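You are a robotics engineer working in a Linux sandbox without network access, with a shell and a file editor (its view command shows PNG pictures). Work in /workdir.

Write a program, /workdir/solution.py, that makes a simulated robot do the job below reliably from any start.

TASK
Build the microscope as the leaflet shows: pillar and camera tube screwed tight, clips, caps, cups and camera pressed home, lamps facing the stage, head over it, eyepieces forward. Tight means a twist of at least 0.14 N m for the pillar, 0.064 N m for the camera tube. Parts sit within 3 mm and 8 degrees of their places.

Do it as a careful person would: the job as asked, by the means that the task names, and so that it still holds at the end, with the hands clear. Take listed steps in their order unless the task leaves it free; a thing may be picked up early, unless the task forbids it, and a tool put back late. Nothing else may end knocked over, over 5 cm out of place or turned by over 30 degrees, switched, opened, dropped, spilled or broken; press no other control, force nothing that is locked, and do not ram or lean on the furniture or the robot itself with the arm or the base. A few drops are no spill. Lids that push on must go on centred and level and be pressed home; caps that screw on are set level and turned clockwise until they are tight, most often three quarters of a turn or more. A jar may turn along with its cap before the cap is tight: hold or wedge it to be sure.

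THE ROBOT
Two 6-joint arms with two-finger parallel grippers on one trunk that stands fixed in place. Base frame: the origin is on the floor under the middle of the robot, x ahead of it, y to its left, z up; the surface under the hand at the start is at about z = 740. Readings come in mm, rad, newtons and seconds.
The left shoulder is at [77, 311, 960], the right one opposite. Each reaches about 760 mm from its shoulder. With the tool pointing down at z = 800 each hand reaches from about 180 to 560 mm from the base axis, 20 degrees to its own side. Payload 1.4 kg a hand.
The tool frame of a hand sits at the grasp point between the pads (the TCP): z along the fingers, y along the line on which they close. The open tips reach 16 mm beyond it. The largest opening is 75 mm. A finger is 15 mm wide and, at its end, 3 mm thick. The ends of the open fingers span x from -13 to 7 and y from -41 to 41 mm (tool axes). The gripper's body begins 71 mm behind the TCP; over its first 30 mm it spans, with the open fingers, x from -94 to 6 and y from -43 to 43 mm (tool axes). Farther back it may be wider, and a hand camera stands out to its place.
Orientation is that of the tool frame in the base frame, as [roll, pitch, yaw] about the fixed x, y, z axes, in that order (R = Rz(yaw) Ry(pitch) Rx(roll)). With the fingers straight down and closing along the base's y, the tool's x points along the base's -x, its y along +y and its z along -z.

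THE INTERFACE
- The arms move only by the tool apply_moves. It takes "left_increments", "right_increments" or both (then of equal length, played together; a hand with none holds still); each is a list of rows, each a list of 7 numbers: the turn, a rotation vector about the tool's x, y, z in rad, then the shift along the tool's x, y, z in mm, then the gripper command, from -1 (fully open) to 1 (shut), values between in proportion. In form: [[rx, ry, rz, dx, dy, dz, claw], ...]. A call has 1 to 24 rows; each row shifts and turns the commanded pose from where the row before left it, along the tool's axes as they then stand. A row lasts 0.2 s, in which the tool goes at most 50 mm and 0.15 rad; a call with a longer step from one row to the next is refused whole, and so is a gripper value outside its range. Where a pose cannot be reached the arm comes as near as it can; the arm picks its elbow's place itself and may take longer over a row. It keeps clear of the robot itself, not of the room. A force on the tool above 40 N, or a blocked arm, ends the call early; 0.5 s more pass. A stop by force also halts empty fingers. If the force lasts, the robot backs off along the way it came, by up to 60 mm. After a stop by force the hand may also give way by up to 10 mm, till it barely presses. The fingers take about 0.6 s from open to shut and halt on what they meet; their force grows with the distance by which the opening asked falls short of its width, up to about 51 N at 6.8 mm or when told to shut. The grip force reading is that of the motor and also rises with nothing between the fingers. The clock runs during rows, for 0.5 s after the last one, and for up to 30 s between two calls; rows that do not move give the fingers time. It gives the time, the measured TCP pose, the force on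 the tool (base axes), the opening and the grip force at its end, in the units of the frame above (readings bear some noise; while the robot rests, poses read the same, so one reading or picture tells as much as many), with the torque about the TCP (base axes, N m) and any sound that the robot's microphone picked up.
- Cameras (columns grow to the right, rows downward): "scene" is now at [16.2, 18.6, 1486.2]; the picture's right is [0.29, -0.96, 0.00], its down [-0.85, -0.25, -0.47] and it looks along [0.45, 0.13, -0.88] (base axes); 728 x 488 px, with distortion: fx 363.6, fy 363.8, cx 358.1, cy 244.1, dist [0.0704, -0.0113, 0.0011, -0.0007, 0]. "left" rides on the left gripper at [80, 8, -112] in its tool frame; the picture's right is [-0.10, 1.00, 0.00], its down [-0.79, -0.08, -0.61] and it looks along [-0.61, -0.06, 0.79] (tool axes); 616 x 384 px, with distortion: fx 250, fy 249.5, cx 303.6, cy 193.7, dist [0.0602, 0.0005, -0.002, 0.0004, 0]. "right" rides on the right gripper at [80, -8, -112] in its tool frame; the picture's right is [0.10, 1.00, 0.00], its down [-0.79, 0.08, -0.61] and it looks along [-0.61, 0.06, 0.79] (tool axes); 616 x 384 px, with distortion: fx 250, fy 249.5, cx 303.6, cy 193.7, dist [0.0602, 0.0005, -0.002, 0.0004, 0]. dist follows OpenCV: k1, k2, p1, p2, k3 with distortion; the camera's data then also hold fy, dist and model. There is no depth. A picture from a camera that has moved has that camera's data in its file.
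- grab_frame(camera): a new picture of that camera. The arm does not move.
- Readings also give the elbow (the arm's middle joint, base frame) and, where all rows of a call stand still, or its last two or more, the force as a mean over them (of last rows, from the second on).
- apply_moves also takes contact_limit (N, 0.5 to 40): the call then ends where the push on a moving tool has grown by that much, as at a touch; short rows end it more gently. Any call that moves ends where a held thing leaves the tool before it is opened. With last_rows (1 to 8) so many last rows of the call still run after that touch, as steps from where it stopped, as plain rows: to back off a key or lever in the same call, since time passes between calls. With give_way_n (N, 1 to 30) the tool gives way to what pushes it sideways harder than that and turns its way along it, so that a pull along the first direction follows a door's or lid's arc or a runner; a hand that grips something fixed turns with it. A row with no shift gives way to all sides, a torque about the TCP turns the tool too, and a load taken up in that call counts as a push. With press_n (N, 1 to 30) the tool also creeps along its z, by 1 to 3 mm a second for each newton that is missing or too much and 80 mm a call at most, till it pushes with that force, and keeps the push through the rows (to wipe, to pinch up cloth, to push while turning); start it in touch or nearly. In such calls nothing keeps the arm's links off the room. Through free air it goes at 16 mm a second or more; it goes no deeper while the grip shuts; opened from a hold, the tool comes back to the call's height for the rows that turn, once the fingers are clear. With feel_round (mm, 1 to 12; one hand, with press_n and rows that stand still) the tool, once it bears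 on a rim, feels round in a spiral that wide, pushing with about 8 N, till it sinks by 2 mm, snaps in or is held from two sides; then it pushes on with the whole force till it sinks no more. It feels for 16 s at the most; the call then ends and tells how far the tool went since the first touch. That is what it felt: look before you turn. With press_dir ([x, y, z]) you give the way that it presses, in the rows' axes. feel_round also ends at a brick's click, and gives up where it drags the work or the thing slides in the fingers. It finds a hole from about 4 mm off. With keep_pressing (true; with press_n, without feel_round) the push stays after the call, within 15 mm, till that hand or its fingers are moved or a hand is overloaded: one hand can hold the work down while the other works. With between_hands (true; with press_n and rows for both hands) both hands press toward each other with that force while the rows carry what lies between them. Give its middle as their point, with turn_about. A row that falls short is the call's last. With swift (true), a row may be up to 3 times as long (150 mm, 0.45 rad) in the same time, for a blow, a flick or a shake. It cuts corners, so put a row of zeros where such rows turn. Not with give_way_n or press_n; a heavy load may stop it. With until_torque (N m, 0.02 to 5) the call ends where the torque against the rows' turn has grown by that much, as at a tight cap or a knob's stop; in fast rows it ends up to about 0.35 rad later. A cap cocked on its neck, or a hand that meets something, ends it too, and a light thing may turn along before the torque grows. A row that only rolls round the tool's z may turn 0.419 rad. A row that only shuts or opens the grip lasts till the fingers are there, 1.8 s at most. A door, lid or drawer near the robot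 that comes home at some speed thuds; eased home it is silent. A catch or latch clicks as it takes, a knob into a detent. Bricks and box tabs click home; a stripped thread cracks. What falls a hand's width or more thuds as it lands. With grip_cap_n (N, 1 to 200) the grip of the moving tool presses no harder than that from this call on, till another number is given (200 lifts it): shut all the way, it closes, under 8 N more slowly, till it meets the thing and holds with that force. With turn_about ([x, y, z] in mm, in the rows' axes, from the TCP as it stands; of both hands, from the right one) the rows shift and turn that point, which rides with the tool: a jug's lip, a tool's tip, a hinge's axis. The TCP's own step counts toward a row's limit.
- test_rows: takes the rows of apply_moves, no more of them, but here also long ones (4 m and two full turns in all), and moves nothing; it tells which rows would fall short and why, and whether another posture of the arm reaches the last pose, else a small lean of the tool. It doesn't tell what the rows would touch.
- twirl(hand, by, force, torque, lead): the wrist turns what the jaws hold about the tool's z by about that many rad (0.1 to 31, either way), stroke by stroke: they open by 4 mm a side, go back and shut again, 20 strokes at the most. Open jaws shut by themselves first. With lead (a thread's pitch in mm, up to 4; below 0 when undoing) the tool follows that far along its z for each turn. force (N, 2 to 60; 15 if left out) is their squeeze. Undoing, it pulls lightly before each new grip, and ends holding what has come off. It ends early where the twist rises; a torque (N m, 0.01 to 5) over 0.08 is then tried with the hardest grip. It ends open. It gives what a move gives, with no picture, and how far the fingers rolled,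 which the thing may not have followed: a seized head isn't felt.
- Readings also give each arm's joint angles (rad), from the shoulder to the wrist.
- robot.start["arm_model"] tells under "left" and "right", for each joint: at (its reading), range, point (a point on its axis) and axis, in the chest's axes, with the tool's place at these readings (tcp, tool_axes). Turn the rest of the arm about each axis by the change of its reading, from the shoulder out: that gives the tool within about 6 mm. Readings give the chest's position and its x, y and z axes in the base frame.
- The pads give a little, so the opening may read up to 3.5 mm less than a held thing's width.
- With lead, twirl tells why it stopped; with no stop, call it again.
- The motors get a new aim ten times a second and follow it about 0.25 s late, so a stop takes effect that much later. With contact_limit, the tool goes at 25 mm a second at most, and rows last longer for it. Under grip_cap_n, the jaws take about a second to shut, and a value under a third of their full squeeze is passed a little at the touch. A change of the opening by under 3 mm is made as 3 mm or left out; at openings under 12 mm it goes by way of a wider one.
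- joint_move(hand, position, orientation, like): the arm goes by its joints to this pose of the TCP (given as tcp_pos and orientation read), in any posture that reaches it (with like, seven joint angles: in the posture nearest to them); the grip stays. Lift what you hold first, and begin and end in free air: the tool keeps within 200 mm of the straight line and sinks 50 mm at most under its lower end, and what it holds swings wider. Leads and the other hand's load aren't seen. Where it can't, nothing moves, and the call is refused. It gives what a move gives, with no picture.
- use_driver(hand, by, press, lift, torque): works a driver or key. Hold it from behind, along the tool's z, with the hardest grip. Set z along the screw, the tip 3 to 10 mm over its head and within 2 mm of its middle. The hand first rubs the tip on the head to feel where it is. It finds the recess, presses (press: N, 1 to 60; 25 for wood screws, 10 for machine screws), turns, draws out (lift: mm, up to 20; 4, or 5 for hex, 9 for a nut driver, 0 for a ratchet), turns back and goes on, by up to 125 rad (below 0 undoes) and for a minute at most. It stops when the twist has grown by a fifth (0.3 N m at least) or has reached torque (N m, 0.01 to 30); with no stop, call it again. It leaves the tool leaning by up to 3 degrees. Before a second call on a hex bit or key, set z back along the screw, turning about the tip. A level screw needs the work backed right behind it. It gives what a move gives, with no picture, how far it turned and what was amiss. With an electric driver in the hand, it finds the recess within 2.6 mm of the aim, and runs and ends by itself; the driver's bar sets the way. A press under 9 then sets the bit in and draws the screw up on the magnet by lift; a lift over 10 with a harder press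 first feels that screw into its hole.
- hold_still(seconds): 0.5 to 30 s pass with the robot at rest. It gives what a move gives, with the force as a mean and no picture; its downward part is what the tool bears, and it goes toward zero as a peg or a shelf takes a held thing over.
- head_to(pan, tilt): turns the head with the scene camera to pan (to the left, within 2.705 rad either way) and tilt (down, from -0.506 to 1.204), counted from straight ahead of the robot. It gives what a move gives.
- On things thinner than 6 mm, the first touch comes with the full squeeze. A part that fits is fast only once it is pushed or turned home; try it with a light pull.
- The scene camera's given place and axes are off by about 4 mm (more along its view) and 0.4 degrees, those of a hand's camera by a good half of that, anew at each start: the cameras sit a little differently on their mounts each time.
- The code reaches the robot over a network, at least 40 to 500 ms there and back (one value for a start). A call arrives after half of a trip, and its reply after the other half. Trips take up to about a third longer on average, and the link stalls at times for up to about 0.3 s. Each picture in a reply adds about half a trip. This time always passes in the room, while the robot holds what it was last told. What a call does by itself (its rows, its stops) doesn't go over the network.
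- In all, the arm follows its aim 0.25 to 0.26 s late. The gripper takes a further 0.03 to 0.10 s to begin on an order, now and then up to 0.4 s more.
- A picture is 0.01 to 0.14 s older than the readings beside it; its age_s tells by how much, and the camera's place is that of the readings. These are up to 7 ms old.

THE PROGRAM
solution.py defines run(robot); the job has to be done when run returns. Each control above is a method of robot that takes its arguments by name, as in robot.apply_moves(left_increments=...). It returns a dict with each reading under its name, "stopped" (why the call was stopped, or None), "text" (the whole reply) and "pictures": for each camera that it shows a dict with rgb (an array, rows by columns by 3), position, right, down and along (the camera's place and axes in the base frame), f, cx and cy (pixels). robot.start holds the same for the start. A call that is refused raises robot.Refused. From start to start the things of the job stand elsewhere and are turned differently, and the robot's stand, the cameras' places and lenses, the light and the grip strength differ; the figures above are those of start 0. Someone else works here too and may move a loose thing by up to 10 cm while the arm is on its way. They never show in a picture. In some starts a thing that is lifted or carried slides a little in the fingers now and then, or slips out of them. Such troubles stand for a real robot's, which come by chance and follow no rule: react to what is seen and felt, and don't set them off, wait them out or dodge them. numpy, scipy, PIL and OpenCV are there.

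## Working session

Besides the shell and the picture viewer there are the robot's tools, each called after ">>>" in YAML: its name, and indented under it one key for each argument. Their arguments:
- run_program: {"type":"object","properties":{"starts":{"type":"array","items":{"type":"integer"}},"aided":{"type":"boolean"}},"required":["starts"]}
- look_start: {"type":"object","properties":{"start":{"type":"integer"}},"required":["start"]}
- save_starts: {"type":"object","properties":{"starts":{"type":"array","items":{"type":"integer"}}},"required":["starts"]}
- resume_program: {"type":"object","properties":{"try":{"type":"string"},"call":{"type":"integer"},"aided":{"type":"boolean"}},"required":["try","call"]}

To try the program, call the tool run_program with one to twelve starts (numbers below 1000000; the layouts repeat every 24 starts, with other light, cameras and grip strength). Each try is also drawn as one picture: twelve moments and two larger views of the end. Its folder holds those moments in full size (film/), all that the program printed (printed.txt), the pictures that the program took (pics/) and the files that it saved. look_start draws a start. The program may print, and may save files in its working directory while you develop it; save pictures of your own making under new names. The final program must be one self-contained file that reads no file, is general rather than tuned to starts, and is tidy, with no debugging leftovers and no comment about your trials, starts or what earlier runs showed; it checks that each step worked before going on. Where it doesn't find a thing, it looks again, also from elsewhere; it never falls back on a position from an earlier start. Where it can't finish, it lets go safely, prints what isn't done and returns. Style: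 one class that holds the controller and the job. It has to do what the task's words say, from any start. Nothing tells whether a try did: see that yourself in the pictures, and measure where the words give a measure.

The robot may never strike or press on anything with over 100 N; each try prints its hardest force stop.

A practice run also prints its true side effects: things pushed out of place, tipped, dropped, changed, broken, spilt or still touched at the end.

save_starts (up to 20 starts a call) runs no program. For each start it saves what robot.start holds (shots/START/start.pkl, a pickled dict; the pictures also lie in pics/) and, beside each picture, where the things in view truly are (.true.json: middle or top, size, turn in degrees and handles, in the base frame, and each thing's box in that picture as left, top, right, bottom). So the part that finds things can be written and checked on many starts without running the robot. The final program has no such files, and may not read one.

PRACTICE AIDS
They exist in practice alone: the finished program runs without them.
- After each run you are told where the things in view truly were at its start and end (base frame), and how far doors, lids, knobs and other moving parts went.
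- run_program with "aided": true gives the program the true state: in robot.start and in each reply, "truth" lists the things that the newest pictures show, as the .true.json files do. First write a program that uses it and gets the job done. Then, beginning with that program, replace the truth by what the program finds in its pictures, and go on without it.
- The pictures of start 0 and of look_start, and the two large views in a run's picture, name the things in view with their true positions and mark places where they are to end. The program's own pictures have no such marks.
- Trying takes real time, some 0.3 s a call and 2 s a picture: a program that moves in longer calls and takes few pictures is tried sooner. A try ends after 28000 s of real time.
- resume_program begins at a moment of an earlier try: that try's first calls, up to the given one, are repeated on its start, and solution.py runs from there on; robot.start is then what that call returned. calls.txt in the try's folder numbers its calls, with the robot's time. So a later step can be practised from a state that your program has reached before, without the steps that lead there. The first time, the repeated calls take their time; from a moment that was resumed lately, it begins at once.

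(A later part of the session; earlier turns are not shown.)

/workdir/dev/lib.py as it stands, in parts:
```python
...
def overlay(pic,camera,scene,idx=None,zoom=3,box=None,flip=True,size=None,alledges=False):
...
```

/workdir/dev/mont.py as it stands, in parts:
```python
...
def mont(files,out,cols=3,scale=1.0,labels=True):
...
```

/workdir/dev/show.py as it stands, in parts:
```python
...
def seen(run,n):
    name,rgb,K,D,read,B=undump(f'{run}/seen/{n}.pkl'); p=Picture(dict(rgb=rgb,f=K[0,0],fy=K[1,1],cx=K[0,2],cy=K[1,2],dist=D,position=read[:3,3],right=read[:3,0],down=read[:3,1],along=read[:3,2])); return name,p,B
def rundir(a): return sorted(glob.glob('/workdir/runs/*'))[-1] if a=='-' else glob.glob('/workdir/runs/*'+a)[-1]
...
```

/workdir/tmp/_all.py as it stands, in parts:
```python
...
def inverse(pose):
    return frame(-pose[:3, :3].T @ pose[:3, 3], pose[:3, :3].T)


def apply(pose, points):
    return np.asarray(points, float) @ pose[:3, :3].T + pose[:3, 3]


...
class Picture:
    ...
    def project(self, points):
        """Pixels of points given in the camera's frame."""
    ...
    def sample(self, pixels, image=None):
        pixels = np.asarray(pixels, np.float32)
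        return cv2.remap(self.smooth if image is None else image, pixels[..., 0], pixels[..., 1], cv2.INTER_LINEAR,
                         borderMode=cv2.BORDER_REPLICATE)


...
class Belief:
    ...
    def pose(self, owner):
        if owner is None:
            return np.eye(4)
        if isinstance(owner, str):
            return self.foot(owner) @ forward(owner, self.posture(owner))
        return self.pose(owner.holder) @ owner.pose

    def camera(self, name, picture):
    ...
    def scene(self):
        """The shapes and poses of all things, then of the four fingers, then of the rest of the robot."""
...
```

```bash
cd /workdir && cat src/k_control.py src/l_seeing.py src/m_job.py dev/harness.py dev/lib.py dev/show.py dev/sol_mech.py
```

```text
# ---------------------------------------------------------------- the controller and the job

STIFFNESS = np.array([80, 78, 80, 20, 10, 10.0])
FRICTION = np.array([4.3, 4.3, 4.3, 5.5, 6, 6.5]) * 1e-3
SQUEEZE = {"filter": 12, "plate": 15, "clip": 30, "lamp": 30, "cap": 30, "cup": 7, "eyepiece": 30, "sleeve": 25, "tube": 30}


class Trouble(Exception):
    """A step has not worked."""


class Builder:
    """Builds the microscope."""

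    def __init__(self, robot):
        self.robot, self.belief = robot, Belief()
        self.aim = {hand: tool_pose(robot.start, hand) for hand in SIDE}
        self.claw = {hand: -1.0 for hand in SIDE}
        self.sag = {hand: np.zeros(6) for hand in SIDE}
        self.drag = {hand: np.ones(6) for hand in SIDE}
        self.steps = leaflet_steps()
        self.take(robot.start)

    # ------------------------------------------------------------ moving the arms

    def take(self, reply):
        self.reply = reply
        for hand in SIDE:
            self.belief.take_reading(hand, backward(hand, tool_pose(reply, hand)), reply[hand + "_width"])

    def play(self, hand, aims, **options):
        """Commands one posture after another, counted as the joints read."""
        rows, last = [], self.aim[hand]
        for aim in forward(hand, aims):
            step = difference(aim, last)
            count = int(max(np.linalg.norm(step[:3]) / 48, np.linalg.norm(step[3:]) / 0.14)) + 1
            rows += [nudged(last, step * (i + 1) / count) for i in range(count)]
            last = aim
        for first in range(0, len(rows), 24):
            poses = [self.aim[hand]] + rows[first:first + 24]
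            steps = [inverse(a) @ b for a, b in zip(poses, poses[1:])]
            increments = [[*rotvec(step).tolist(), *step[:3, 3].tolist(), self.claw[hand]] for step in steps]
            self.take(self.robot.apply_moves(**{hand + "_increments": increments}, **options))
            self.aim[hand] = poses[-1]
            if self.reply["stopped"] or "commanded pose" in self.reply["text"]:
                self.aim[hand], self.belief.push[hand] = tool_pose(self.reply, hand), np.zeros(6)
                raise Trouble(f"the {hand} arm stopped: {self.reply['stopped'] or 'out of reach'}")

    def lead(self, hand, read):
        """By how much the command has to lead an arm's joints for its weight and its load."""
        return self.sag[hand] + (burden(hand, read) - burden(hand, read, self.belief.load(hand))) / STIFFNESS

    def friction(self, hand, read):
        """By how much friction holds an arm's joints back from their command."""
        return self.drag[hand] * (FRICTION + 0.08 * np.abs(self.belief.torques(hand, read)) / STIFFNESS)

    def follow(self, hand, path, speed=36, learn=True):
        """Eases the joints through these readings, with the command ahead by what friction will hold back."""
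        start, friction = self.belief.read[hand], self.friction(hand, path[-1])
        path = np.vstack([start, path])
        path = np.vstack([start] + [np.linspace(a, b, 2 + int(np.abs(b - a).max() / 0.1))[1:] for a, b in zip(path, path[1:])])
        tools = forward(hand, path)
        steps = np.array([difference(b, a) for a, b in zip(tools, tools[1:])])
        far = np.maximum(np.linalg.norm(steps[:, :3], axis=1), 330 * np.linalg.norm(steps[:, 3:], axis=1)) + 1e-6
        rows = far.sum() / speed
        count = math.ceil(min(rows + 5, 4 + 6 * rows))
        tick = np.arange(count) + 1.0
        pace = np.minimum(1, np.minimum(tick / 3, ((count + 1 - tick) / 5) ** 1.6))
        marks, along = np.cumsum(pace) / pace.sum() * far.sum(), np.append(0, np.cumsum(far))
        wanted = np.column_stack([np.interp(marks, along, joint) for joint in path.T])
        lead, end_lead = self.lead(hand, start), self.lead(hand, path[-1])
        lag = backward(hand, self.aim[hand]) - start - lead - self.belief.push[hand] / STIFFNESS
        way, aims = np.clip(lag / friction, -1, 1), []
        for i, (before, row) in enumerate(zip(np.vstack([start, wanted]), wanted)):
            coming = wanted[min(i + 2, count - 1)] - before
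            way = np.where(np.abs(coming) > 0.0015, np.clip(way + np.sign(coming), -1, 1), way)
            aims.append(row + lead + (end_lead - lead) * marks[i] / marks[-1] + friction * way)
        self.belief.push[hand] = np.zeros(6)
        self.play(hand, np.array(aims))
        if learn:
            miss = np.clip(path[-1] - self.belief.read[hand], -0.012, 0.012) * (np.abs(wanted[-1] - wanted[count // 2]) > 0.008)
            self.sag[hand] = self.sag[hand] + 0.45 * miss
            self.drag[hand] = np.clip(self.drag[hand] + 0.15 * miss * way / friction, 0.4, 2)

    def reading(self, hand, tool):
        """What an arm's joints read when its tool truly has this pose."""
        joints = backward(hand, inverse(self.belief.foot(hand)) @ tool)
        return joints - self.belief.bend(hand, joints - self.belief.bend(hand, joints))

    def load(self, hand):
        part = self.belief.held(hand)
        return part and (part.shape, part.pose)

    def travel(self, hand, posture):
        """Goes to a posture by a way that is free."""
        belief = self.belief
        route = Space(belief, hand).route(belief.posture(hand), posture, belief.width[hand], self.load(hand))
        if route is None:
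            raise Trouble(f"the {hand} arm finds no free way")
        self.follow(hand, [joints - belief.bend(hand, joints) for joints in route], 36 if belief.held(hand) is None else 28)

    def go(self, hand, tool):
        self.travel(hand, Space(self.belief, hand).postures(tool))

    def slide(self, hand, tool, speed=8, learn=True):
        """Takes the tool to a pose along a straight line."""
        start = self.belief.pose(hand)
        step = difference(tool, start)
        shares = np.linspace(0, 1, 2 + int(np.linalg.norm(step[:3]) / 15))[1:]
        path = np.array([self.reading(hand, nudged(start, share * step)) for share in shares])
        if slack(path).min() < -0.02:
            raise Trouble(f"the {hand} arm cannot reach")
        self.follow(hand, path, speed, learn)

    def settle(self, hand, tool, point=None, loose=None, tolerance=0.8):
        """Brings a point that rides with the tool to where it is at this pose, less exactly along the loose direction.

        The last millimetres are left to the wrist, and to the joints that friction lets go on the way they went."""
        point = tool[:3, 3] if point is None else point
        weigh = np.eye(6) * [1, 1, 1, 55, 55, 55]
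        if loose is not None:
            weigh[:3, :3] -= 0.75 * np.outer(loose, loose)
        for _ in range(7):
            read, friction = self.belief.read[hand], self.friction(hand, self.belief.read[hand])
            moves = weigh @ both(self.belief.foot(hand)) @ lever(point - tool[:3, 3]) @ jacobian(hand, self.belief.posture(hand))
            miss = weigh @ lever(point - tool[:3, 3]) @ difference(tool, self.belief.pose(hand))
            if np.linalg.norm(miss[:3]) < tolerance and np.linalg.norm(miss[3:]) < 1.1 * tolerance:
                break
            aim = backward(hand, self.aim[hand])
            way = np.clip((aim - read - self.lead(hand, read)) / friction, -1, 1)
            jump = np.linalg.norm(moves, axis=0) * friction * 0.2
            choices = []
            for free in (np.array([*arm, 1, 1, 1], bool) for arm in np.ndindex(2, 2, 2)):
                turn = np.zeros(6)
                turn[free] = np.linalg.lstsq(moves[:, free], miss, rcond=None)[0]
                risk = (jump * free * np.where(turn * way > 0, 0.7, 1.5))
                choices.append((np.sum((moves @ turn - miss) ** 2) + risk @ risk, turn))
            turn = min(choices, key=lambda choice: choice[0])[1]
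            turn *= np.abs(turn) * np.linalg.norm(moves, axis=0) > 0.25
            back = np.sign(turn) * friction * np.maximum(0.7 - way * np.sign(turn), 0)
            self.play(hand, np.array([aim + back + share * turn for share in (0.3, 0.7, 1, 1)]))
        return (lever(point - tool[:3, 3]) @ difference(tool, self.belief.pose(hand)))

    def bear(self, hand, path, point, forces):
        """Runs through tool poses while a point that rides with the tool pushes with these forces, one for each."""
        inside, aims = apply(inverse(self.belief.pose(hand)), point), []
        self.belief.push[hand] = np.zeros(6)
        flex = self.belief.errors[self.belief.span(hand, FLEX)]
        for tool, force in zip(path, forces):
            read = self.reading(hand, tool)
            push = jacobian(hand, read, apply(forward(hand, read), inside))[:3].T @ force * 1e-3
            aims.append(read + self.lead(hand, read) + push * (1 / STIFFNESS + flex))
        self.belief.push[hand] = push
        self.play(hand, np.array(aims))

    def open(self, hand, width):
        self.claw[hand] = 1 - 2 * min(width, 75) / 75
        self.play(hand, np.tile(backward(hand, self.aim[hand]), (3, 1)))

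    def shut(self, hand, force):
        self.claw[hand] = 1.0
        self.play(hand, np.tile(backward(hand, self.aim[hand]), (3, 1)), grip_cap_n=force)
        return self.belief.width[hand]

    def park(self, hand):
        if np.abs(self.belief.read[hand] - PARK).max() > 0.2:
            self.travel(hand, PARK)

    # ------------------------------------------------------------ looking

    def look(self, name, *first):
        """Takes a picture and fits all that it shows, these things first. Gives each thing's share of found edges."""
        belief = self.belief
        self.picture = picture = Picture(self.robot.grab_frame(camera=name)["pictures"][name])
        for finger in (0, 1) if name in SIDE and not belief.held(name) else ():
            belief.observe(name, picture, finger)
        order = sorted(belief.things, key=lambda thing: (thing.kind != "base", "tray" in thing.kind, -thing.shape.radius))
        order = [thing for thing in order if thing.kind != "leaflet" and thing not in first]
        return {thing: belief.observe(name, picture, thing) for thing in [*first, *order]}

    def vantage(self, hand, target, distance, lowest=35, avoid=()):
        """Brings a hand's camera to where it sees a point from about this far, from a side that it has not yet had."""
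        belief, count = self.belief, 3000
        space, random = Space(belief, hand), np.random.default_rng(len(avoid))
        far, rise = distance * random.uniform(0.8, 1.7, count), random.uniform(lowest, 90, count) * DEG
        sight = spin(2, random.uniform(-math.pi, math.pi, count)) @ spin(1, math.pi / 2 + rise)
        axes, eyes = sight @ spin(2, random.uniform(-math.pi, math.pi, count)) @ spin(1, 15 * DEG), target - far[:, None] * sight[..., 2]
        postures = space.postures(frames(eyes - axes @ [80, 0, -112], axes))
        merit = -np.abs(np.log(far / distance)) * 3 - 0.15 * np.linalg.norm(postures - belief.posture(hand), axis=1)
        if len(avoid):
            merit += np.minimum(cdist(postures, avoid).min(1), 1)
        order = [i for i in np.argsort(-merit) if space.slack(postures[i]) > 0.15][:150]
        solids = [solid for solid in space.solids if solid[0].distance(apply(inverse(solid[1]), [target]))[0] > 6]
        for i in np.array(order)[np.minimum(*space.clearance(postures[order], 75, self.load(hand))) > 24] if order else ():
            if cast(solids, frame(eyes[i]), sight[i, :, 2][None])[0][0] > far[i] - 8:
                if space.route(belief.posture(hand), postures[i], belief.width[hand], self.load(hand)):
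                    self.travel(hand, postures[i])
                    return postures[i]
        return None

    # ------------------------------------------------------------ taking and leaving parts

    def grasp(self, part, leg):
        """Takes a part with a leg's grip, after a close look at it."""
        belief, hand = self.belief, leg.hand
        self.park(OTHER[hand])
        self.open(hand, leg.width + leg.start.spare)
        self.go(hand, belief.pose(part) @ leg.take @ frame(-35 * Z))
        self.note("look far", self.look(hand, part)[part])
        self.slide(hand, belief.pose(part) @ leg.take @ frame(-14 * Z))
        self.note("look near", self.look(hand, part)[part])
        tool = belief.pose(part) @ leg.take
        self.slide(hand, tool, 4)
        self.note("grasp miss", self.settle(hand, tool))
        width = self.shut(hand, SQUEEZE.get(part.kind, 50))
        self.note("width", width, leg.width)
        if not -4.5 < width - leg.width < 3:
            raise Trouble(f"the {part.kind} is not in the grip")
        self.hold(part, leg)

    def hold(self, part, leg):
        """From now on a part rides with the hand whose fingers have shut on it and lined it up."""
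        belief, hand = self.belief, leg.hand
        belief.hand_over(part, hand)
        part.pose = turned(part.pose, swing(part.pose[:3, :3] @ leg.grip[:3, 1], Y), apply(part.pose, leg.point))
        part.pose = shifted(part.pose, -apply(part.pose, leg.point)[1] * Y)
        tool = belief.pose(hand)
        belief.loosen(part, doubt((0.5, 20, 0.5), (20, 2, 20)), tool[:3, :3], leg.point)
        slopes = both(tool).T @ belief.between(part, hand, apply(belief.pose(part), leg.point))
        belief.constrain(slopes[[1, 3, 5]], np.zeros(3), np.array([0.3, 0.012, 0.012]))
        belief.loosen(part, doubt(0.1, (0.1, 0.1, 3)), belief.pose(part)[:3, :3], leg.point)

    def let_go(self, part, leg, holder):
        """Opens the fingers and draws them back."""
        belief, hand = self.belief, leg.hand
        belief.hand_over(part, holder)
        self.open(hand, leg.width + leg.end.spare)
        self.slide(hand, belief.pose(hand) @ frame(-35 * Z), learn=False)

    def set_down(self, part, leg):
        belief, hand = self.belief, leg.hand
        self.go(hand, shifted(leg.goal, 22 * Z) @ inverse(part.pose))
        self.note("look held", self.look(hand, part)[part])
        self.slide(hand, shifted(leg.goal, 4 * Z) @ inverse(part.pose))
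        self.settle(hand, shifted(leg.goal, 4 * Z) @ inverse(part.pose), tolerance=1.5)
        self.slide(hand, shifted(leg.goal, -1.5 * Z) @ inverse(part.pose), 3, False)
        self.note("down", difference(belief.pose(part), leg.goal))
        self.let_go(part, leg, None)
        belief.loosen(part, doubt((2, 2, 1), (3, 3, 4)))
        self.note("look left", self.look(hand, part)[part])

    def insert(self, part, leg, seat):
        belief, hand = self.belief, leg.hand
        place = inverse(belief.pose(seat.parent)) @ leg.goal
        axis = (belief.pose(seat.parent) @ seat.pose)[:3, 2]
        entry = seat.entry - seat.drop

        def tool(height):
            return shifted(belief.pose(seat.parent) @ place, height * axis) @ inverse(part.pose)

        def tip(height):
            return apply(belief.pose(seat.parent) @ seat.pose, (part.shape.low[2] + seat.drop + height) * Z)

        def miss():
            return lever(tip(0) - tool(0)[:3, 3]) @ difference(belief.pose(hand), tool(0))

        def height():
            return miss()[:3] @ axis

        self.go(hand, tool(entry + 14))
        shares = self.look(hand, part, seat.parent)
        self.note("look hover", shares[part], shares[seat.parent], "in hand", difference(inverse(part.pose), leg.grip))
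        self.slide(hand, tool(entry + 4), 4)
        shares = self.look(hand, part, seat.parent)
        self.note("look low", shares[part], shares[seat.parent], miss())
        self.note("settled", self.settle(hand, tool(entry + 3), tip(entry + 3), axis, 0.6))
        self.slide(hand, tool(max(entry - 4, -1)), 2, False)
        self.note("entered", entry, miss())
        if seat.drop:
            return
        if entry > 25:
            self.slide(hand, tool(3), 6, False)
            self.note("slid", miss())
        for force in (2, 3, 3) + ((6, 10, 15, 20, 25, 30, 3) if seat.fit == "press" else ()):
            now, before = height(), np.linalg.norm(self.force) if force != 2 else 0
            self.force = force
            self.bear(hand, [tool(now)] * 4, apply(belief.pose(part), leg.point), -np.linspace(before, force, 5)[1:, None] * axis)
            self.note("force", force, miss(), np.array(self.reply[hand + "_wrist_force"]), self.sound())
        self.bear(hand, [tool(height())] * 3, apply(belief.pose(part), leg.point), np.zeros((3, 3)))
        shares = self.look(hand, part, seat.parent)
        self.note("look in", shares[part], shares[seat.parent], miss())

    def fit(self, seat, part):
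        belief = self.belief
        while True:
            cost, legs = plan(belief, part, seat)
            self.note("plan", part.kind, cost, [(leg.hand, np.degrees(angle((leg.goal @ leg.grip)[:3, 2], -Z))) for leg in legs])
            if not legs:
                raise Trouble("no plan")
            leg = legs[0]
            self.grasp(part, leg)
            self.slide(leg.hand, shifted(belief.pose(leg.hand), leg.start.out))
            self.note("look lifted", self.look(leg.hand, part)[part])
            if leg.end.seated:
                break
            self.set_down(part, leg)
        self.insert(part, leg, seat)
        self.let_go(part, leg, seat.parent)
        belief.loosen(part, doubt(1.5, 2))
        self.note("look after", self.look(leg.hand, part)[part], difference(part.pose, seat.pose)[:3], angle(part.pose[:3, 2], seat.pose[:3, 2]) / DEG)
        seat.part, part.seat = part, seat

    def note(self, *words):
        pass

import sys,os,glob,json,pickle,time,importlib.util,traceback
os.environ['OMP_NUM_THREADS']=os.environ['OPENBLAS_NUM_THREADS']='1'
import numpy as np, cv2
cv2.setNumThreads(1)
def load():
    src=''.join(open(f).read() for f in sorted(glob.glob('/workdir/src/[a-z]_*.py')))
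    open('prog.py','w').write(src); spec=importlib.util.spec_from_file_location('prog',os.path.abspath('prog.py')); m=importlib.util.module_from_spec(spec); sys.modules['prog']=m; spec.loader.exec_module(m); return m
P=load(); np.set_printoptions(precision=1,suppress=True,linewidth=220)
class Tap:
    def __init__(s,robot): s.r=robot; s.n=0; s.start=robot.start; s.Refused=robot.Refused; s.sounds=[]
    def __getattr__(s,k):
        f=getattr(s.r,k)
        def g(**kw):
            s.n+=1; r=f(**kw)
            for l in r['text'].split('\n'):
                if any(w in l.lower() for w in('sound','click','thud','crack','hear')): s.sounds.append(l); LOG.write('   SOUND %d %s\n'%(s.n,l))
            if r.get('stopped'): LOG.write('   STOP %d %s\n'%(s.n,r['stopped']))
            return r
        return g
LOG=open('log.txt','w',buffering=1); os.makedirs('seen',exist_ok=True)
def fmt(w):
    if isinstance(w,np.ndarray) and w.shape==(6,): return '[%.1f %.1f %.1f|%.1f %.1f %.1f]'%(*w[:3],*np.degrees(w[3:]))
    if isinstance(w,(float,np.floating)): return '%.2f'%w
    if isinstance(w,(list,tuple)): return '('+' '.join(map(fmt,w))+')'
    return str(w)
SH={id(v):k for k,v in P.SHAPES.items()}
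def dump(obj,f):
    p=pickle.Pickler(open(f,'wb')); p.persistent_id=lambda o:SH.get(id(o)) if isinstance(o,P.Shape) else None; p.dump(obj)
def undump(f):
    u=pickle.Unpickler(open(f,'rb')); u.persistent_load=lambda k:P.SHAPES[k]; return u.load()
class Dev(P.Builder):
    def note(s,*w): LOG.write('%d '%s.robot.n+' '.join(map(fmt,w))+'\n')
    def sound(s): x=s.robot.sounds[:]; s.robot.sounds.clear(); return x or ''
    def look(s,name,*a,**k):
        before=pickle.loads(pickle.dumps((s.belief.errors,)))
        r=super().look(name,*a,**k); dump((name,s.picture.rgb,s.picture.lens,s.picture.distortion,s.picture.read,s.belief),'seen/%d.pkl'%s.robot.n); return r
    def save(s,tag):
        dump((s.robot.n,{k:v for k,v in s.__dict__.items() if k not in('robot','picture','reply')}),'state_%d.pkl'%s.robot.n); s.note('== SAVED',tag,'cpu %.0f'%time.process_time())
    def restore(s,f):
        s.robot.n,d=undump(f); s.__dict__.update(d); s.take(s.robot.start)
    def from_truth(s):
        sys.path.insert(0,'/workdir/dev'); import lib
        S=int(os.getcwd().split('start')[-1].split('_')[0])%24; B=s.belief
        for h in P.SIDE: s.follow(h,[P.PARK])
        pic=P.Picture(s.robot.grab_frame(camera='scene')['pictures']['scene']); B.mat=lib.mat_of(pic,pic.read)
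        for k,p,ex in lib.true_things(S):
            B.add(k,p,P.doubt((3,3,0.05),(0.02,0.02,1)) if k=='base' else P.doubt((3,3,0.5),(0.3,0.3,2)) if 'tray' in k else P.doubt((3,3,0.7),(1,1,4)) if ex else P.doubt((4,4,4),(10,10,8)))
        for xy in CUPS.get(S,()): B.add('cup',P.resting('cup',P.Z,np.array(xy,float)),P.doubt((5,5,0.5),(1,1,1)))
        B.add('leaflet',lib.leaflet_of(pic,pic.read,B.mat)[0],P.doubt(1,1)); s.look('scene')
        base=B.things[0].pose[:3,3]; lo,hi=B.mat
        for h in P.SIDE:
            far=hi[1]-170 if h=='left' else lo[1]+170; done=[]
            for t in (base,[lo[0]+120,far,740],[lo[0]+330,far,740],base):
                q=s.vantage(h,np.array(t,float),280,45,done)
                if q is not None: done.append(q); s.look(h)
            s.park(h)
        s.save('survey')
CUPS={}
import glob,pickle,json,sys,time
_src=''.join(open(f).read() for f in sorted(glob.glob('/workdir/src/[a-z]_*.py')))
open('/workdir/tmp/_all.py','w').write(_src)
exec(compile(_src,'/workdir/tmp/_all.py','exec'))
np.set_printoptions(precision=2,suppress=True,linewidth=200)
from mont import mont
def overlay(pic,camera,scene,idx=None,zoom=3,box=None,flip=True,size=None,alledges=False):
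    pts=[]
    for i in (range(len(scene)) if idx is None else idx):
        if alledges:
            sh,po=scene[i]; seen=inverse(camera)@po; p,_,ex=sh.outline(inverse(seen)[:3,3]); p=apply(seen,p[ex]); p=p[p[:,2]>15]
            if len(p):
                far=np.linalg.norm(p,axis=1); p=p[cast(scene,camera,p/far[:,None])[0]>far-1.2]; pts+=[(u,(0,255,255)) for u in pic.project(p)]
            continue
        e=Edges(pic,camera,scene,i)
        if e.count:
            e.measure(3)
            t,w=e.match(np.zeros(e.count),0.9)
            pts+=[(u,(0,255,0) if k>0.5*w0 else (0,0,255)) for u,k,w0 in zip(e.pixels,w,e.weight)]
    if box=='auto':
        P=np.array([u for u,_ in pts]) if pts else np.array([[0,0],[615,383.]]); c=(P.min(0)+P.max(0))/2; r=(P.max(0)-P.min(0)).max()/2+12
        box=(c[0]-r,c[1]-r,c[0]+r,c[1]+r); zoom=(size or 400)/(2*r)
    if box is None: box=(0,0,pic.width,pic.height)
    W,H=int(round((box[2]-box[0])*zoom)),int(round((box[3]-box[1])*zoom))
    M=np.array([[-zoom,0,zoom*box[2]],[0,-zoom,zoom*box[3]]],float) if flip else np.array([[zoom,0,-zoom*box[0]],[0,zoom,-zoom*box[1]]],float)
    im=cv2.warpAffine(pic.rgb[...,::-1],M,(W,H),flags=cv2.INTER_CUBIC); im=(255*(im/255.)**0.75).astype(np.uint8)
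    for u,c in pts:
        v=M[:,:2]@u+M[:,2]; cv2.circle(im,(int(v[0]*16),int(v[1]*16)),18,c,-1,cv2.LINE_AA,4)
    return im
def truth_pose(t,shape):
    R=rot([0,0,t['yaw']*DEG]); return frame(np.array(t['centre'])-R@shape.middle,R)
def alltruth(s):
    seen={}
    for c in ['scene','left','right']:
        for t in json.load(open(f'/workdir/shots/{s}/pics/000_{c}.true.json'))['things']: seen[(t['name'],tuple(t['centre']))]=t
    return list(seen.values())

NAMES={'microscope base':'base','blue filter':'filter','stage plate':'plate','spot lamp':'lamp','spacer sleeve':'sleeve','focus arm':'arm','microscope head':'head','eyepiece':'eyepiece','stage clip':'clip','pillar':'pillar','pillar cap':'cap','camera tube':'tube','microscope camera':'camera','eye cup':'cup'}
def true_things(s,T=None):
    "kind, pose, exact"
    out=[]
    for t in T or alltruth(s%24):
        k=NAMES.get(t['name'])
        if k is None: continue
        R=spin(2,t['yaw']*DEG); exact=t['tilt'] in (0,90)
        if t['tilt']>45:
            R=R@{'clip':spin(2,math.pi/2)@spin(1,-math.pi/2),'lamp':spin(2,math.pi/2)@spin(1,math.pi/2),'head':spin(0,t['tilt']*DEG) if t['tilt']<80 else spin(1,math.pi/2)}.get(k,spin(1,math.pi/2))
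        out.append((k,frame(np.array(t['centre'])-R@SHAPES[k].middle,R),exact))
        if k in('plate','pillar') and T is None: out.append(('wide tray' if k=='plate' else 'small tray',frame([*t['centre'][:2],740],spin(2,t['yaw']*DEG)),True))
    return out
def feed(B,r):
    for h in SIDE: B.take_reading(h,backward(h,tool_pose(r,h)),r[h+'_width'])
def surveys(): return {int(f.split('start')[1]):f for f in sorted(glob.glob('/workdir/runs/01[012]_start*'))}

def mat_of(pic,C):
    c=pic.smooth; green=(c[...,1]>1.2*c[...,0])&(c[...,1]>1.06*c[...,2]); n,lab,stt,_=cv2.connectedComponentsWithStats(green.astype(np.uint8)); k=1+stt[1:,4].argmax()
    px=np.argwhere(lab==k)[:,::-1]; R=pic.rays(px)@C[:3,:3].T; W=C[:3,3]+R*((740-C[2,3])/R[:,2:]); return np.percentile(W[:,:2],[0.2,99.8],axis=0)
def true_belief(s):
    B=Belief(); pic=Picture([e for e in pickle.load(open(surveys()[s]+'/log.pkl','rb')) if 'pic' in e][0]['pic']); m=mat_of(pic,pic.read)
    for h in SIDE: B.take_reading(h,PARK.copy(),75)
    for k,p,ex in true_things(s): B.add(k,p,doubt(1,1))
    b=[t for t in B.things if t.kind=='base'][0]
    back=min((745,795,845,893,942,991,1040),key=lambda v:abs(v-m[1,0])); left=min((438,488,538,588,638,688),key=lambda v:abs(v-m[1,1]))
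    B.mat=np.array([[back-700,left-978],[back,left]],float); B.add('leaflet',leaflet_of(pic,pic.read,B.mat)[0],doubt(1,1))
    return B
def leaflet_of(pic,C,mat):
    c=pic.smooth; green=((c[...,1]>1.2*c[...,0])&(c[...,1]>1.06*c[...,2])).astype(np.float32); white=(c.min(2)>1.0*np.median(c[green>0][:,1])).astype(np.float32)*(1-green)
    L=rot(38*DEG*Y); ys=np.linspace(-210,210,22); zs=np.linspace(10,120,6)
    def rim(d): return np.array([(0,y,d) for y in ys]+[(0,w*(218-d),z) for z in zs for w in(1,-1)])@L.T
    g=np.mgrid[mat[1,0]-290:mat[1,0]-160:4,mat[:,1].mean()-200:mat[:,1].mean()+200:6,-9:9.1:1.5].reshape(3,-1).T
    P=inverse(C)@frames(np.c_[g[:,:2],np.full(len(g),TABLE)],spin(2,g[:,2]*DEG))
    sc=sum((pic.sample(pic.project(spread(P,rim(d))),white)+pic.sample(pic.project(spread(P,rim(-d))),green)).mean(1) for d in (4,9))
    return C@P[sc.argmax()],sc.max()/4
"show.py RUN call[:kind] ... -> tmp/m.png (crops round the kind, or whole)"
import sys,os,glob,pickle,importlib.util
from lib import *
import lib; sys.modules['prog']=lib
def undump(f):
    u=pickle.Unpickler(open(f,'rb')); u.persistent_load=lambda k:SHAPES[k]; return u.load()
def seen(run,n):
    name,rgb,K,D,read,B=undump(f'{run}/seen/{n}.pkl'); p=Picture(dict(rgb=rgb,f=K[0,0],fy=K[1,1],cx=K[0,2],cy=K[1,2],dist=D,position=read[:3,3],right=read[:3,0],down=read[:3,1],along=read[:3,2])); return name,p,B
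def rundir(a): return sorted(glob.glob('/workdir/runs/*'))[-1] if a=='-' else glob.glob('/workdir/runs/*'+a)[-1]
if __name__=='__main__':
    run=rundir(sys.argv[1]); ims=[]; S=int(os.environ.get('S',330))
    for a in sys.argv[2:]:
        n,_,k=a.partition(':'); name,p,B=seen(run,n); C=B.camera(name,p)[0]; sc=B.scene(); raw=k.endswith('!'); k=k.rstrip('!'); z=1
        if '*' in k: k,z=k.split('*'); z=float(z)
        if k:
            ts=[t for t in B.things if t.kind==k]; c=apply(B.pose(name),np.zeros(3)) if name in SIDE else C[:3,3]; t=min(ts,key=lambda t:np.linalg.norm(B.pose(t)[:3,3]-c))
            m=apply(inverse(C)@B.pose(t),t.shape.middle); u=p.project(m); r=z*(t.shape.radius+14)*p.lens[0,0]/m[2]; box=(u[0]-r,u[1]-r,u[0]+r,u[1]+r)
            im=overlay(p,C,sc,[] if raw else range(len(B.things)),zoom=S/2/r,box=box,flip=name!='scene')
        else: im=overlay(p,C,sc,[] if raw else range(len(B.things)),zoom=1,flip=name!='scene')
        cv2.putText(im,n,(3,14),0,0.5,(0,255,255),1); ims.append(im)
    mont(ims,'/workdir/tmp/m.png',min(len(ims),int(os.environ.get('C',4))))
exec(open('/workdir/dev/harness.py').read())
def run(robot):
    b=Dev(Tap(robot)); b.from_truth(); B=b.belief
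    try:
        for group in b.steps[:3]:
            for i,seat in enumerate(group):
                ps=[t for t in B.things if t.kind==seat.on]; seat.parent=ps[i%len(ps)]
                b.fit(seat,[t for t in B.things if t.kind==seat.kind and not t.seat][0]); b.save(seat.kind)
    except Exception: LOG.write(traceback.format_exc())
```

```bash
cd /workdir && cat solution.py && cat > dev/t27.py <<'E'
from show import *
run=rundir('014_start0'); ims=[]
for n in (29,31,34,36,38,41,43):
    name,p,B=seen(run,n); C=B.camera(name,p)[0]; T=B.pose('left'); w=B.width['left']
    m=apply(inverse(C)@T,[-20,0,-60]); u=p.project(m); r=125*p.lens[0,0]/m[2]; S=440; z=S/2/r
    im=overlay(p,C,B.scene(),[],zoom=z,box=(u[0]-r,u[1]-r,u[0]+r,u[1]+r),flip=False)
    im=(255*(im/255.)**0.7).astype(np.uint8)
    ims.append(im.copy())
    for b in BALLS:
        if b[2]>-60: continue
        c=apply(inverse(C)@T,b[:3]+w*b[4]*Y); v=(p.project(c)-(u-r))*z
        cv2.circle(im,(int(v[0]),int(v[1])),int(b[3]*p.lens[0,0]/c[2]*z),(0,255,255),1)
    print(n,w,m[2],(inverse(T)@C)[:3,3])
mont(ims,'/workdir/tmp/m.png',4)
E
cd dev && python t27.py
```

```text
exec(open('/workdir/dev/harness.py').read())
def run(robot):
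    b=Dev(Tap(robot)); b.from_truth(); B=b.belief
    try:
        b.take(b.robot.head_to(pan=0.1,tilt=0.6)); 
        z=P.unit([0,-1,0.]); v=P.unit([0.82,0,-0.57])
        for w in (25,75):
            b.open('left',w)
            for a in (0,45,90,135,180,225,270,315):
                x=P.rot(a*P.DEG*z)@v; R=np.column_stack([x,P.cross(z,x),z]); T=P.frame(np.array([290,-30,1290])+44*x,R); q=P.Space(B,'left').postures(T)
                if P.slack(q)>0.08 and a%90==0 or P.slack(q)>0.08 and w==25:
                    b.go('left',T); b.look('scene'); b.note(w,a)
    except Exception: LOG.write(traceback.format_exc())
29 25.2 362.3629083699311 [-381.45   55.96  -35.37]
31 25.2 354.8152580912185 [-246.04  274.82  -34.63]
34 25.2 324.5167532325345 [ 161.32 -277.87  -38.01]
36 25.2 341.97048866882164 [ -94.11 -342.65  -38.5 ]
38 25.2 360.4545708988621 [-325.1  -205.14  -40.44]
41 74.9 367.40956784933667 [-387.91   50.78  -39.56]
43 74.9 341.1217934481916 [ -98.21 -340.92  -38.32]
```

View /workdir/tmp/m.png

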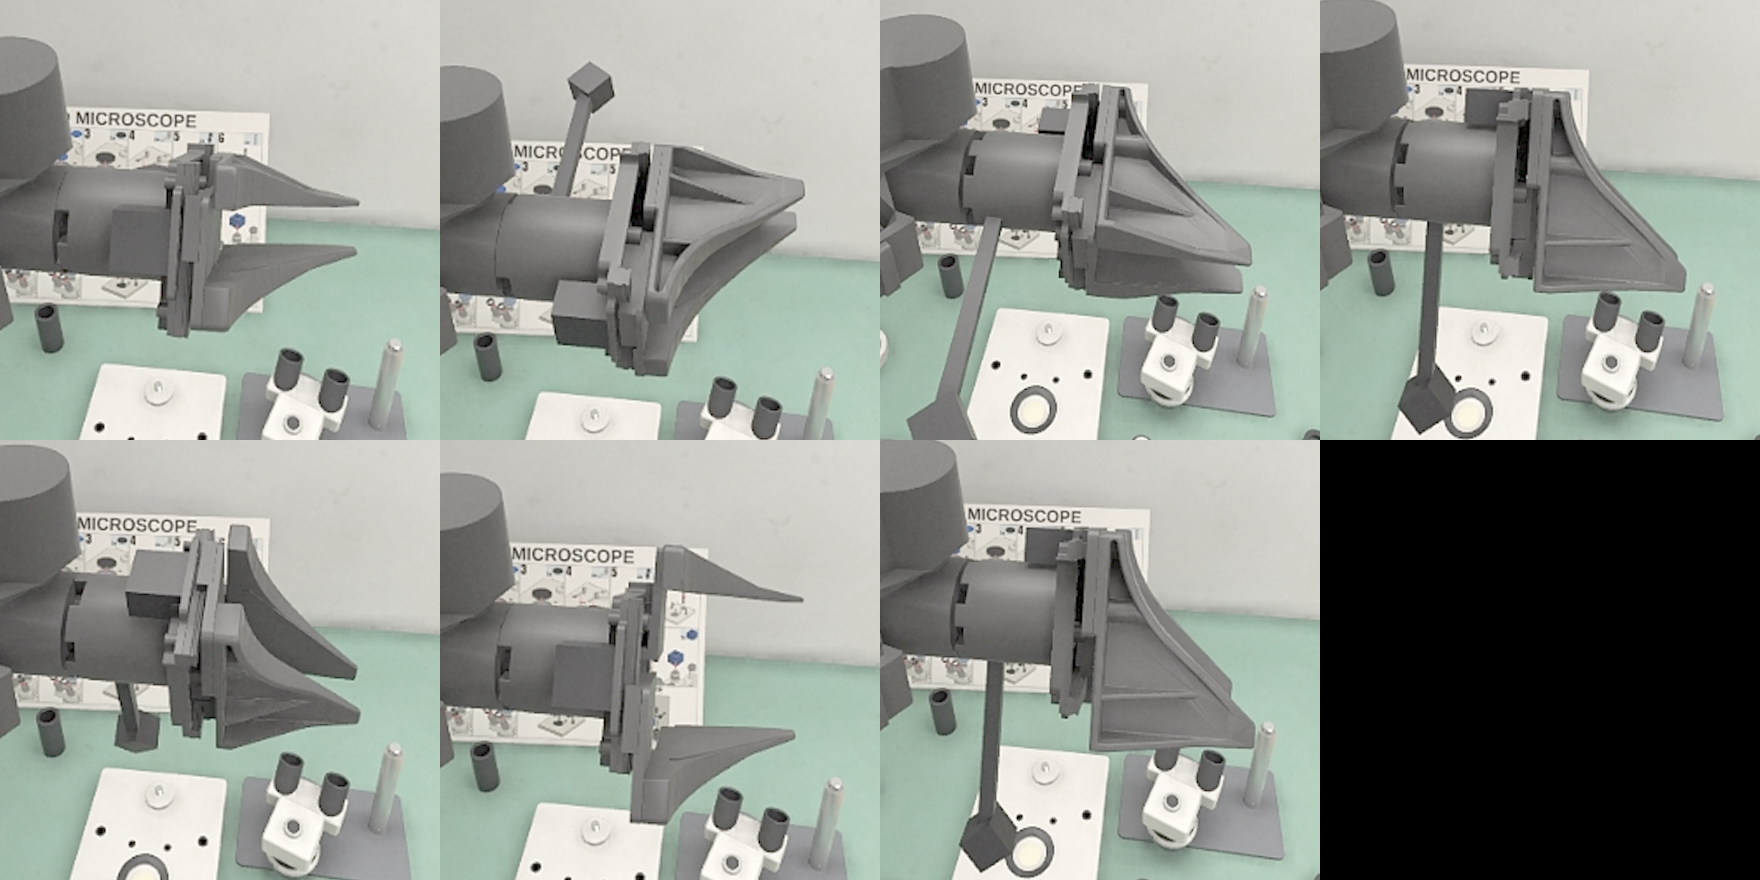

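```bash
cd /workdir && cat > dev/t27.py <<'E'
from show import *
run=rundir('014_start0'); ims=[]
def rect(n,plane,val,z=5):
    name,p,B=seen(run,n); C=B.camera(name,p)[0]; T=B.pose('left'); w=B.width['left']
    zs=np.arange(-135,25,1/z); us=np.arange(-105,25,1/z) if plane=='y' else np.arange(-75,75,1/z)
    U,Zs=np.meshgrid(us,zs,indexing='ij'); V=np.full_like(U,val(w))
    P=np.stack([U,V,Zs] if plane=='y' else [V,U,Zs],-1)
    im=p.sample(p.project(apply(inverse(C)@T,P)),p.rgb)[...,::-1].copy(); im=(255*(im/255.)**0.55).astype(np.uint8)
    for a in range(-130,21,10):
        for b in range(int(us[0])+5,int(us[-1]),10):
            cv2.circle(im,(int((a-zs[0])*z),int((b-us[0])*z)),3 if a==0 or b==0 else 1,(0,0,255),-1)
    return im
ims=[rect(36,'y',lambda w:-w/2-15,4),rect(43,'y',lambda w:-w/2-15,4),rect(29,'x',lambda w:-80,4),rect(41,'x',lambda w:-80,4)]
mont(ims,'/workdir/tmp/m.png',2)
E
cd dev && python t27.py
```

```text
(no output)
```

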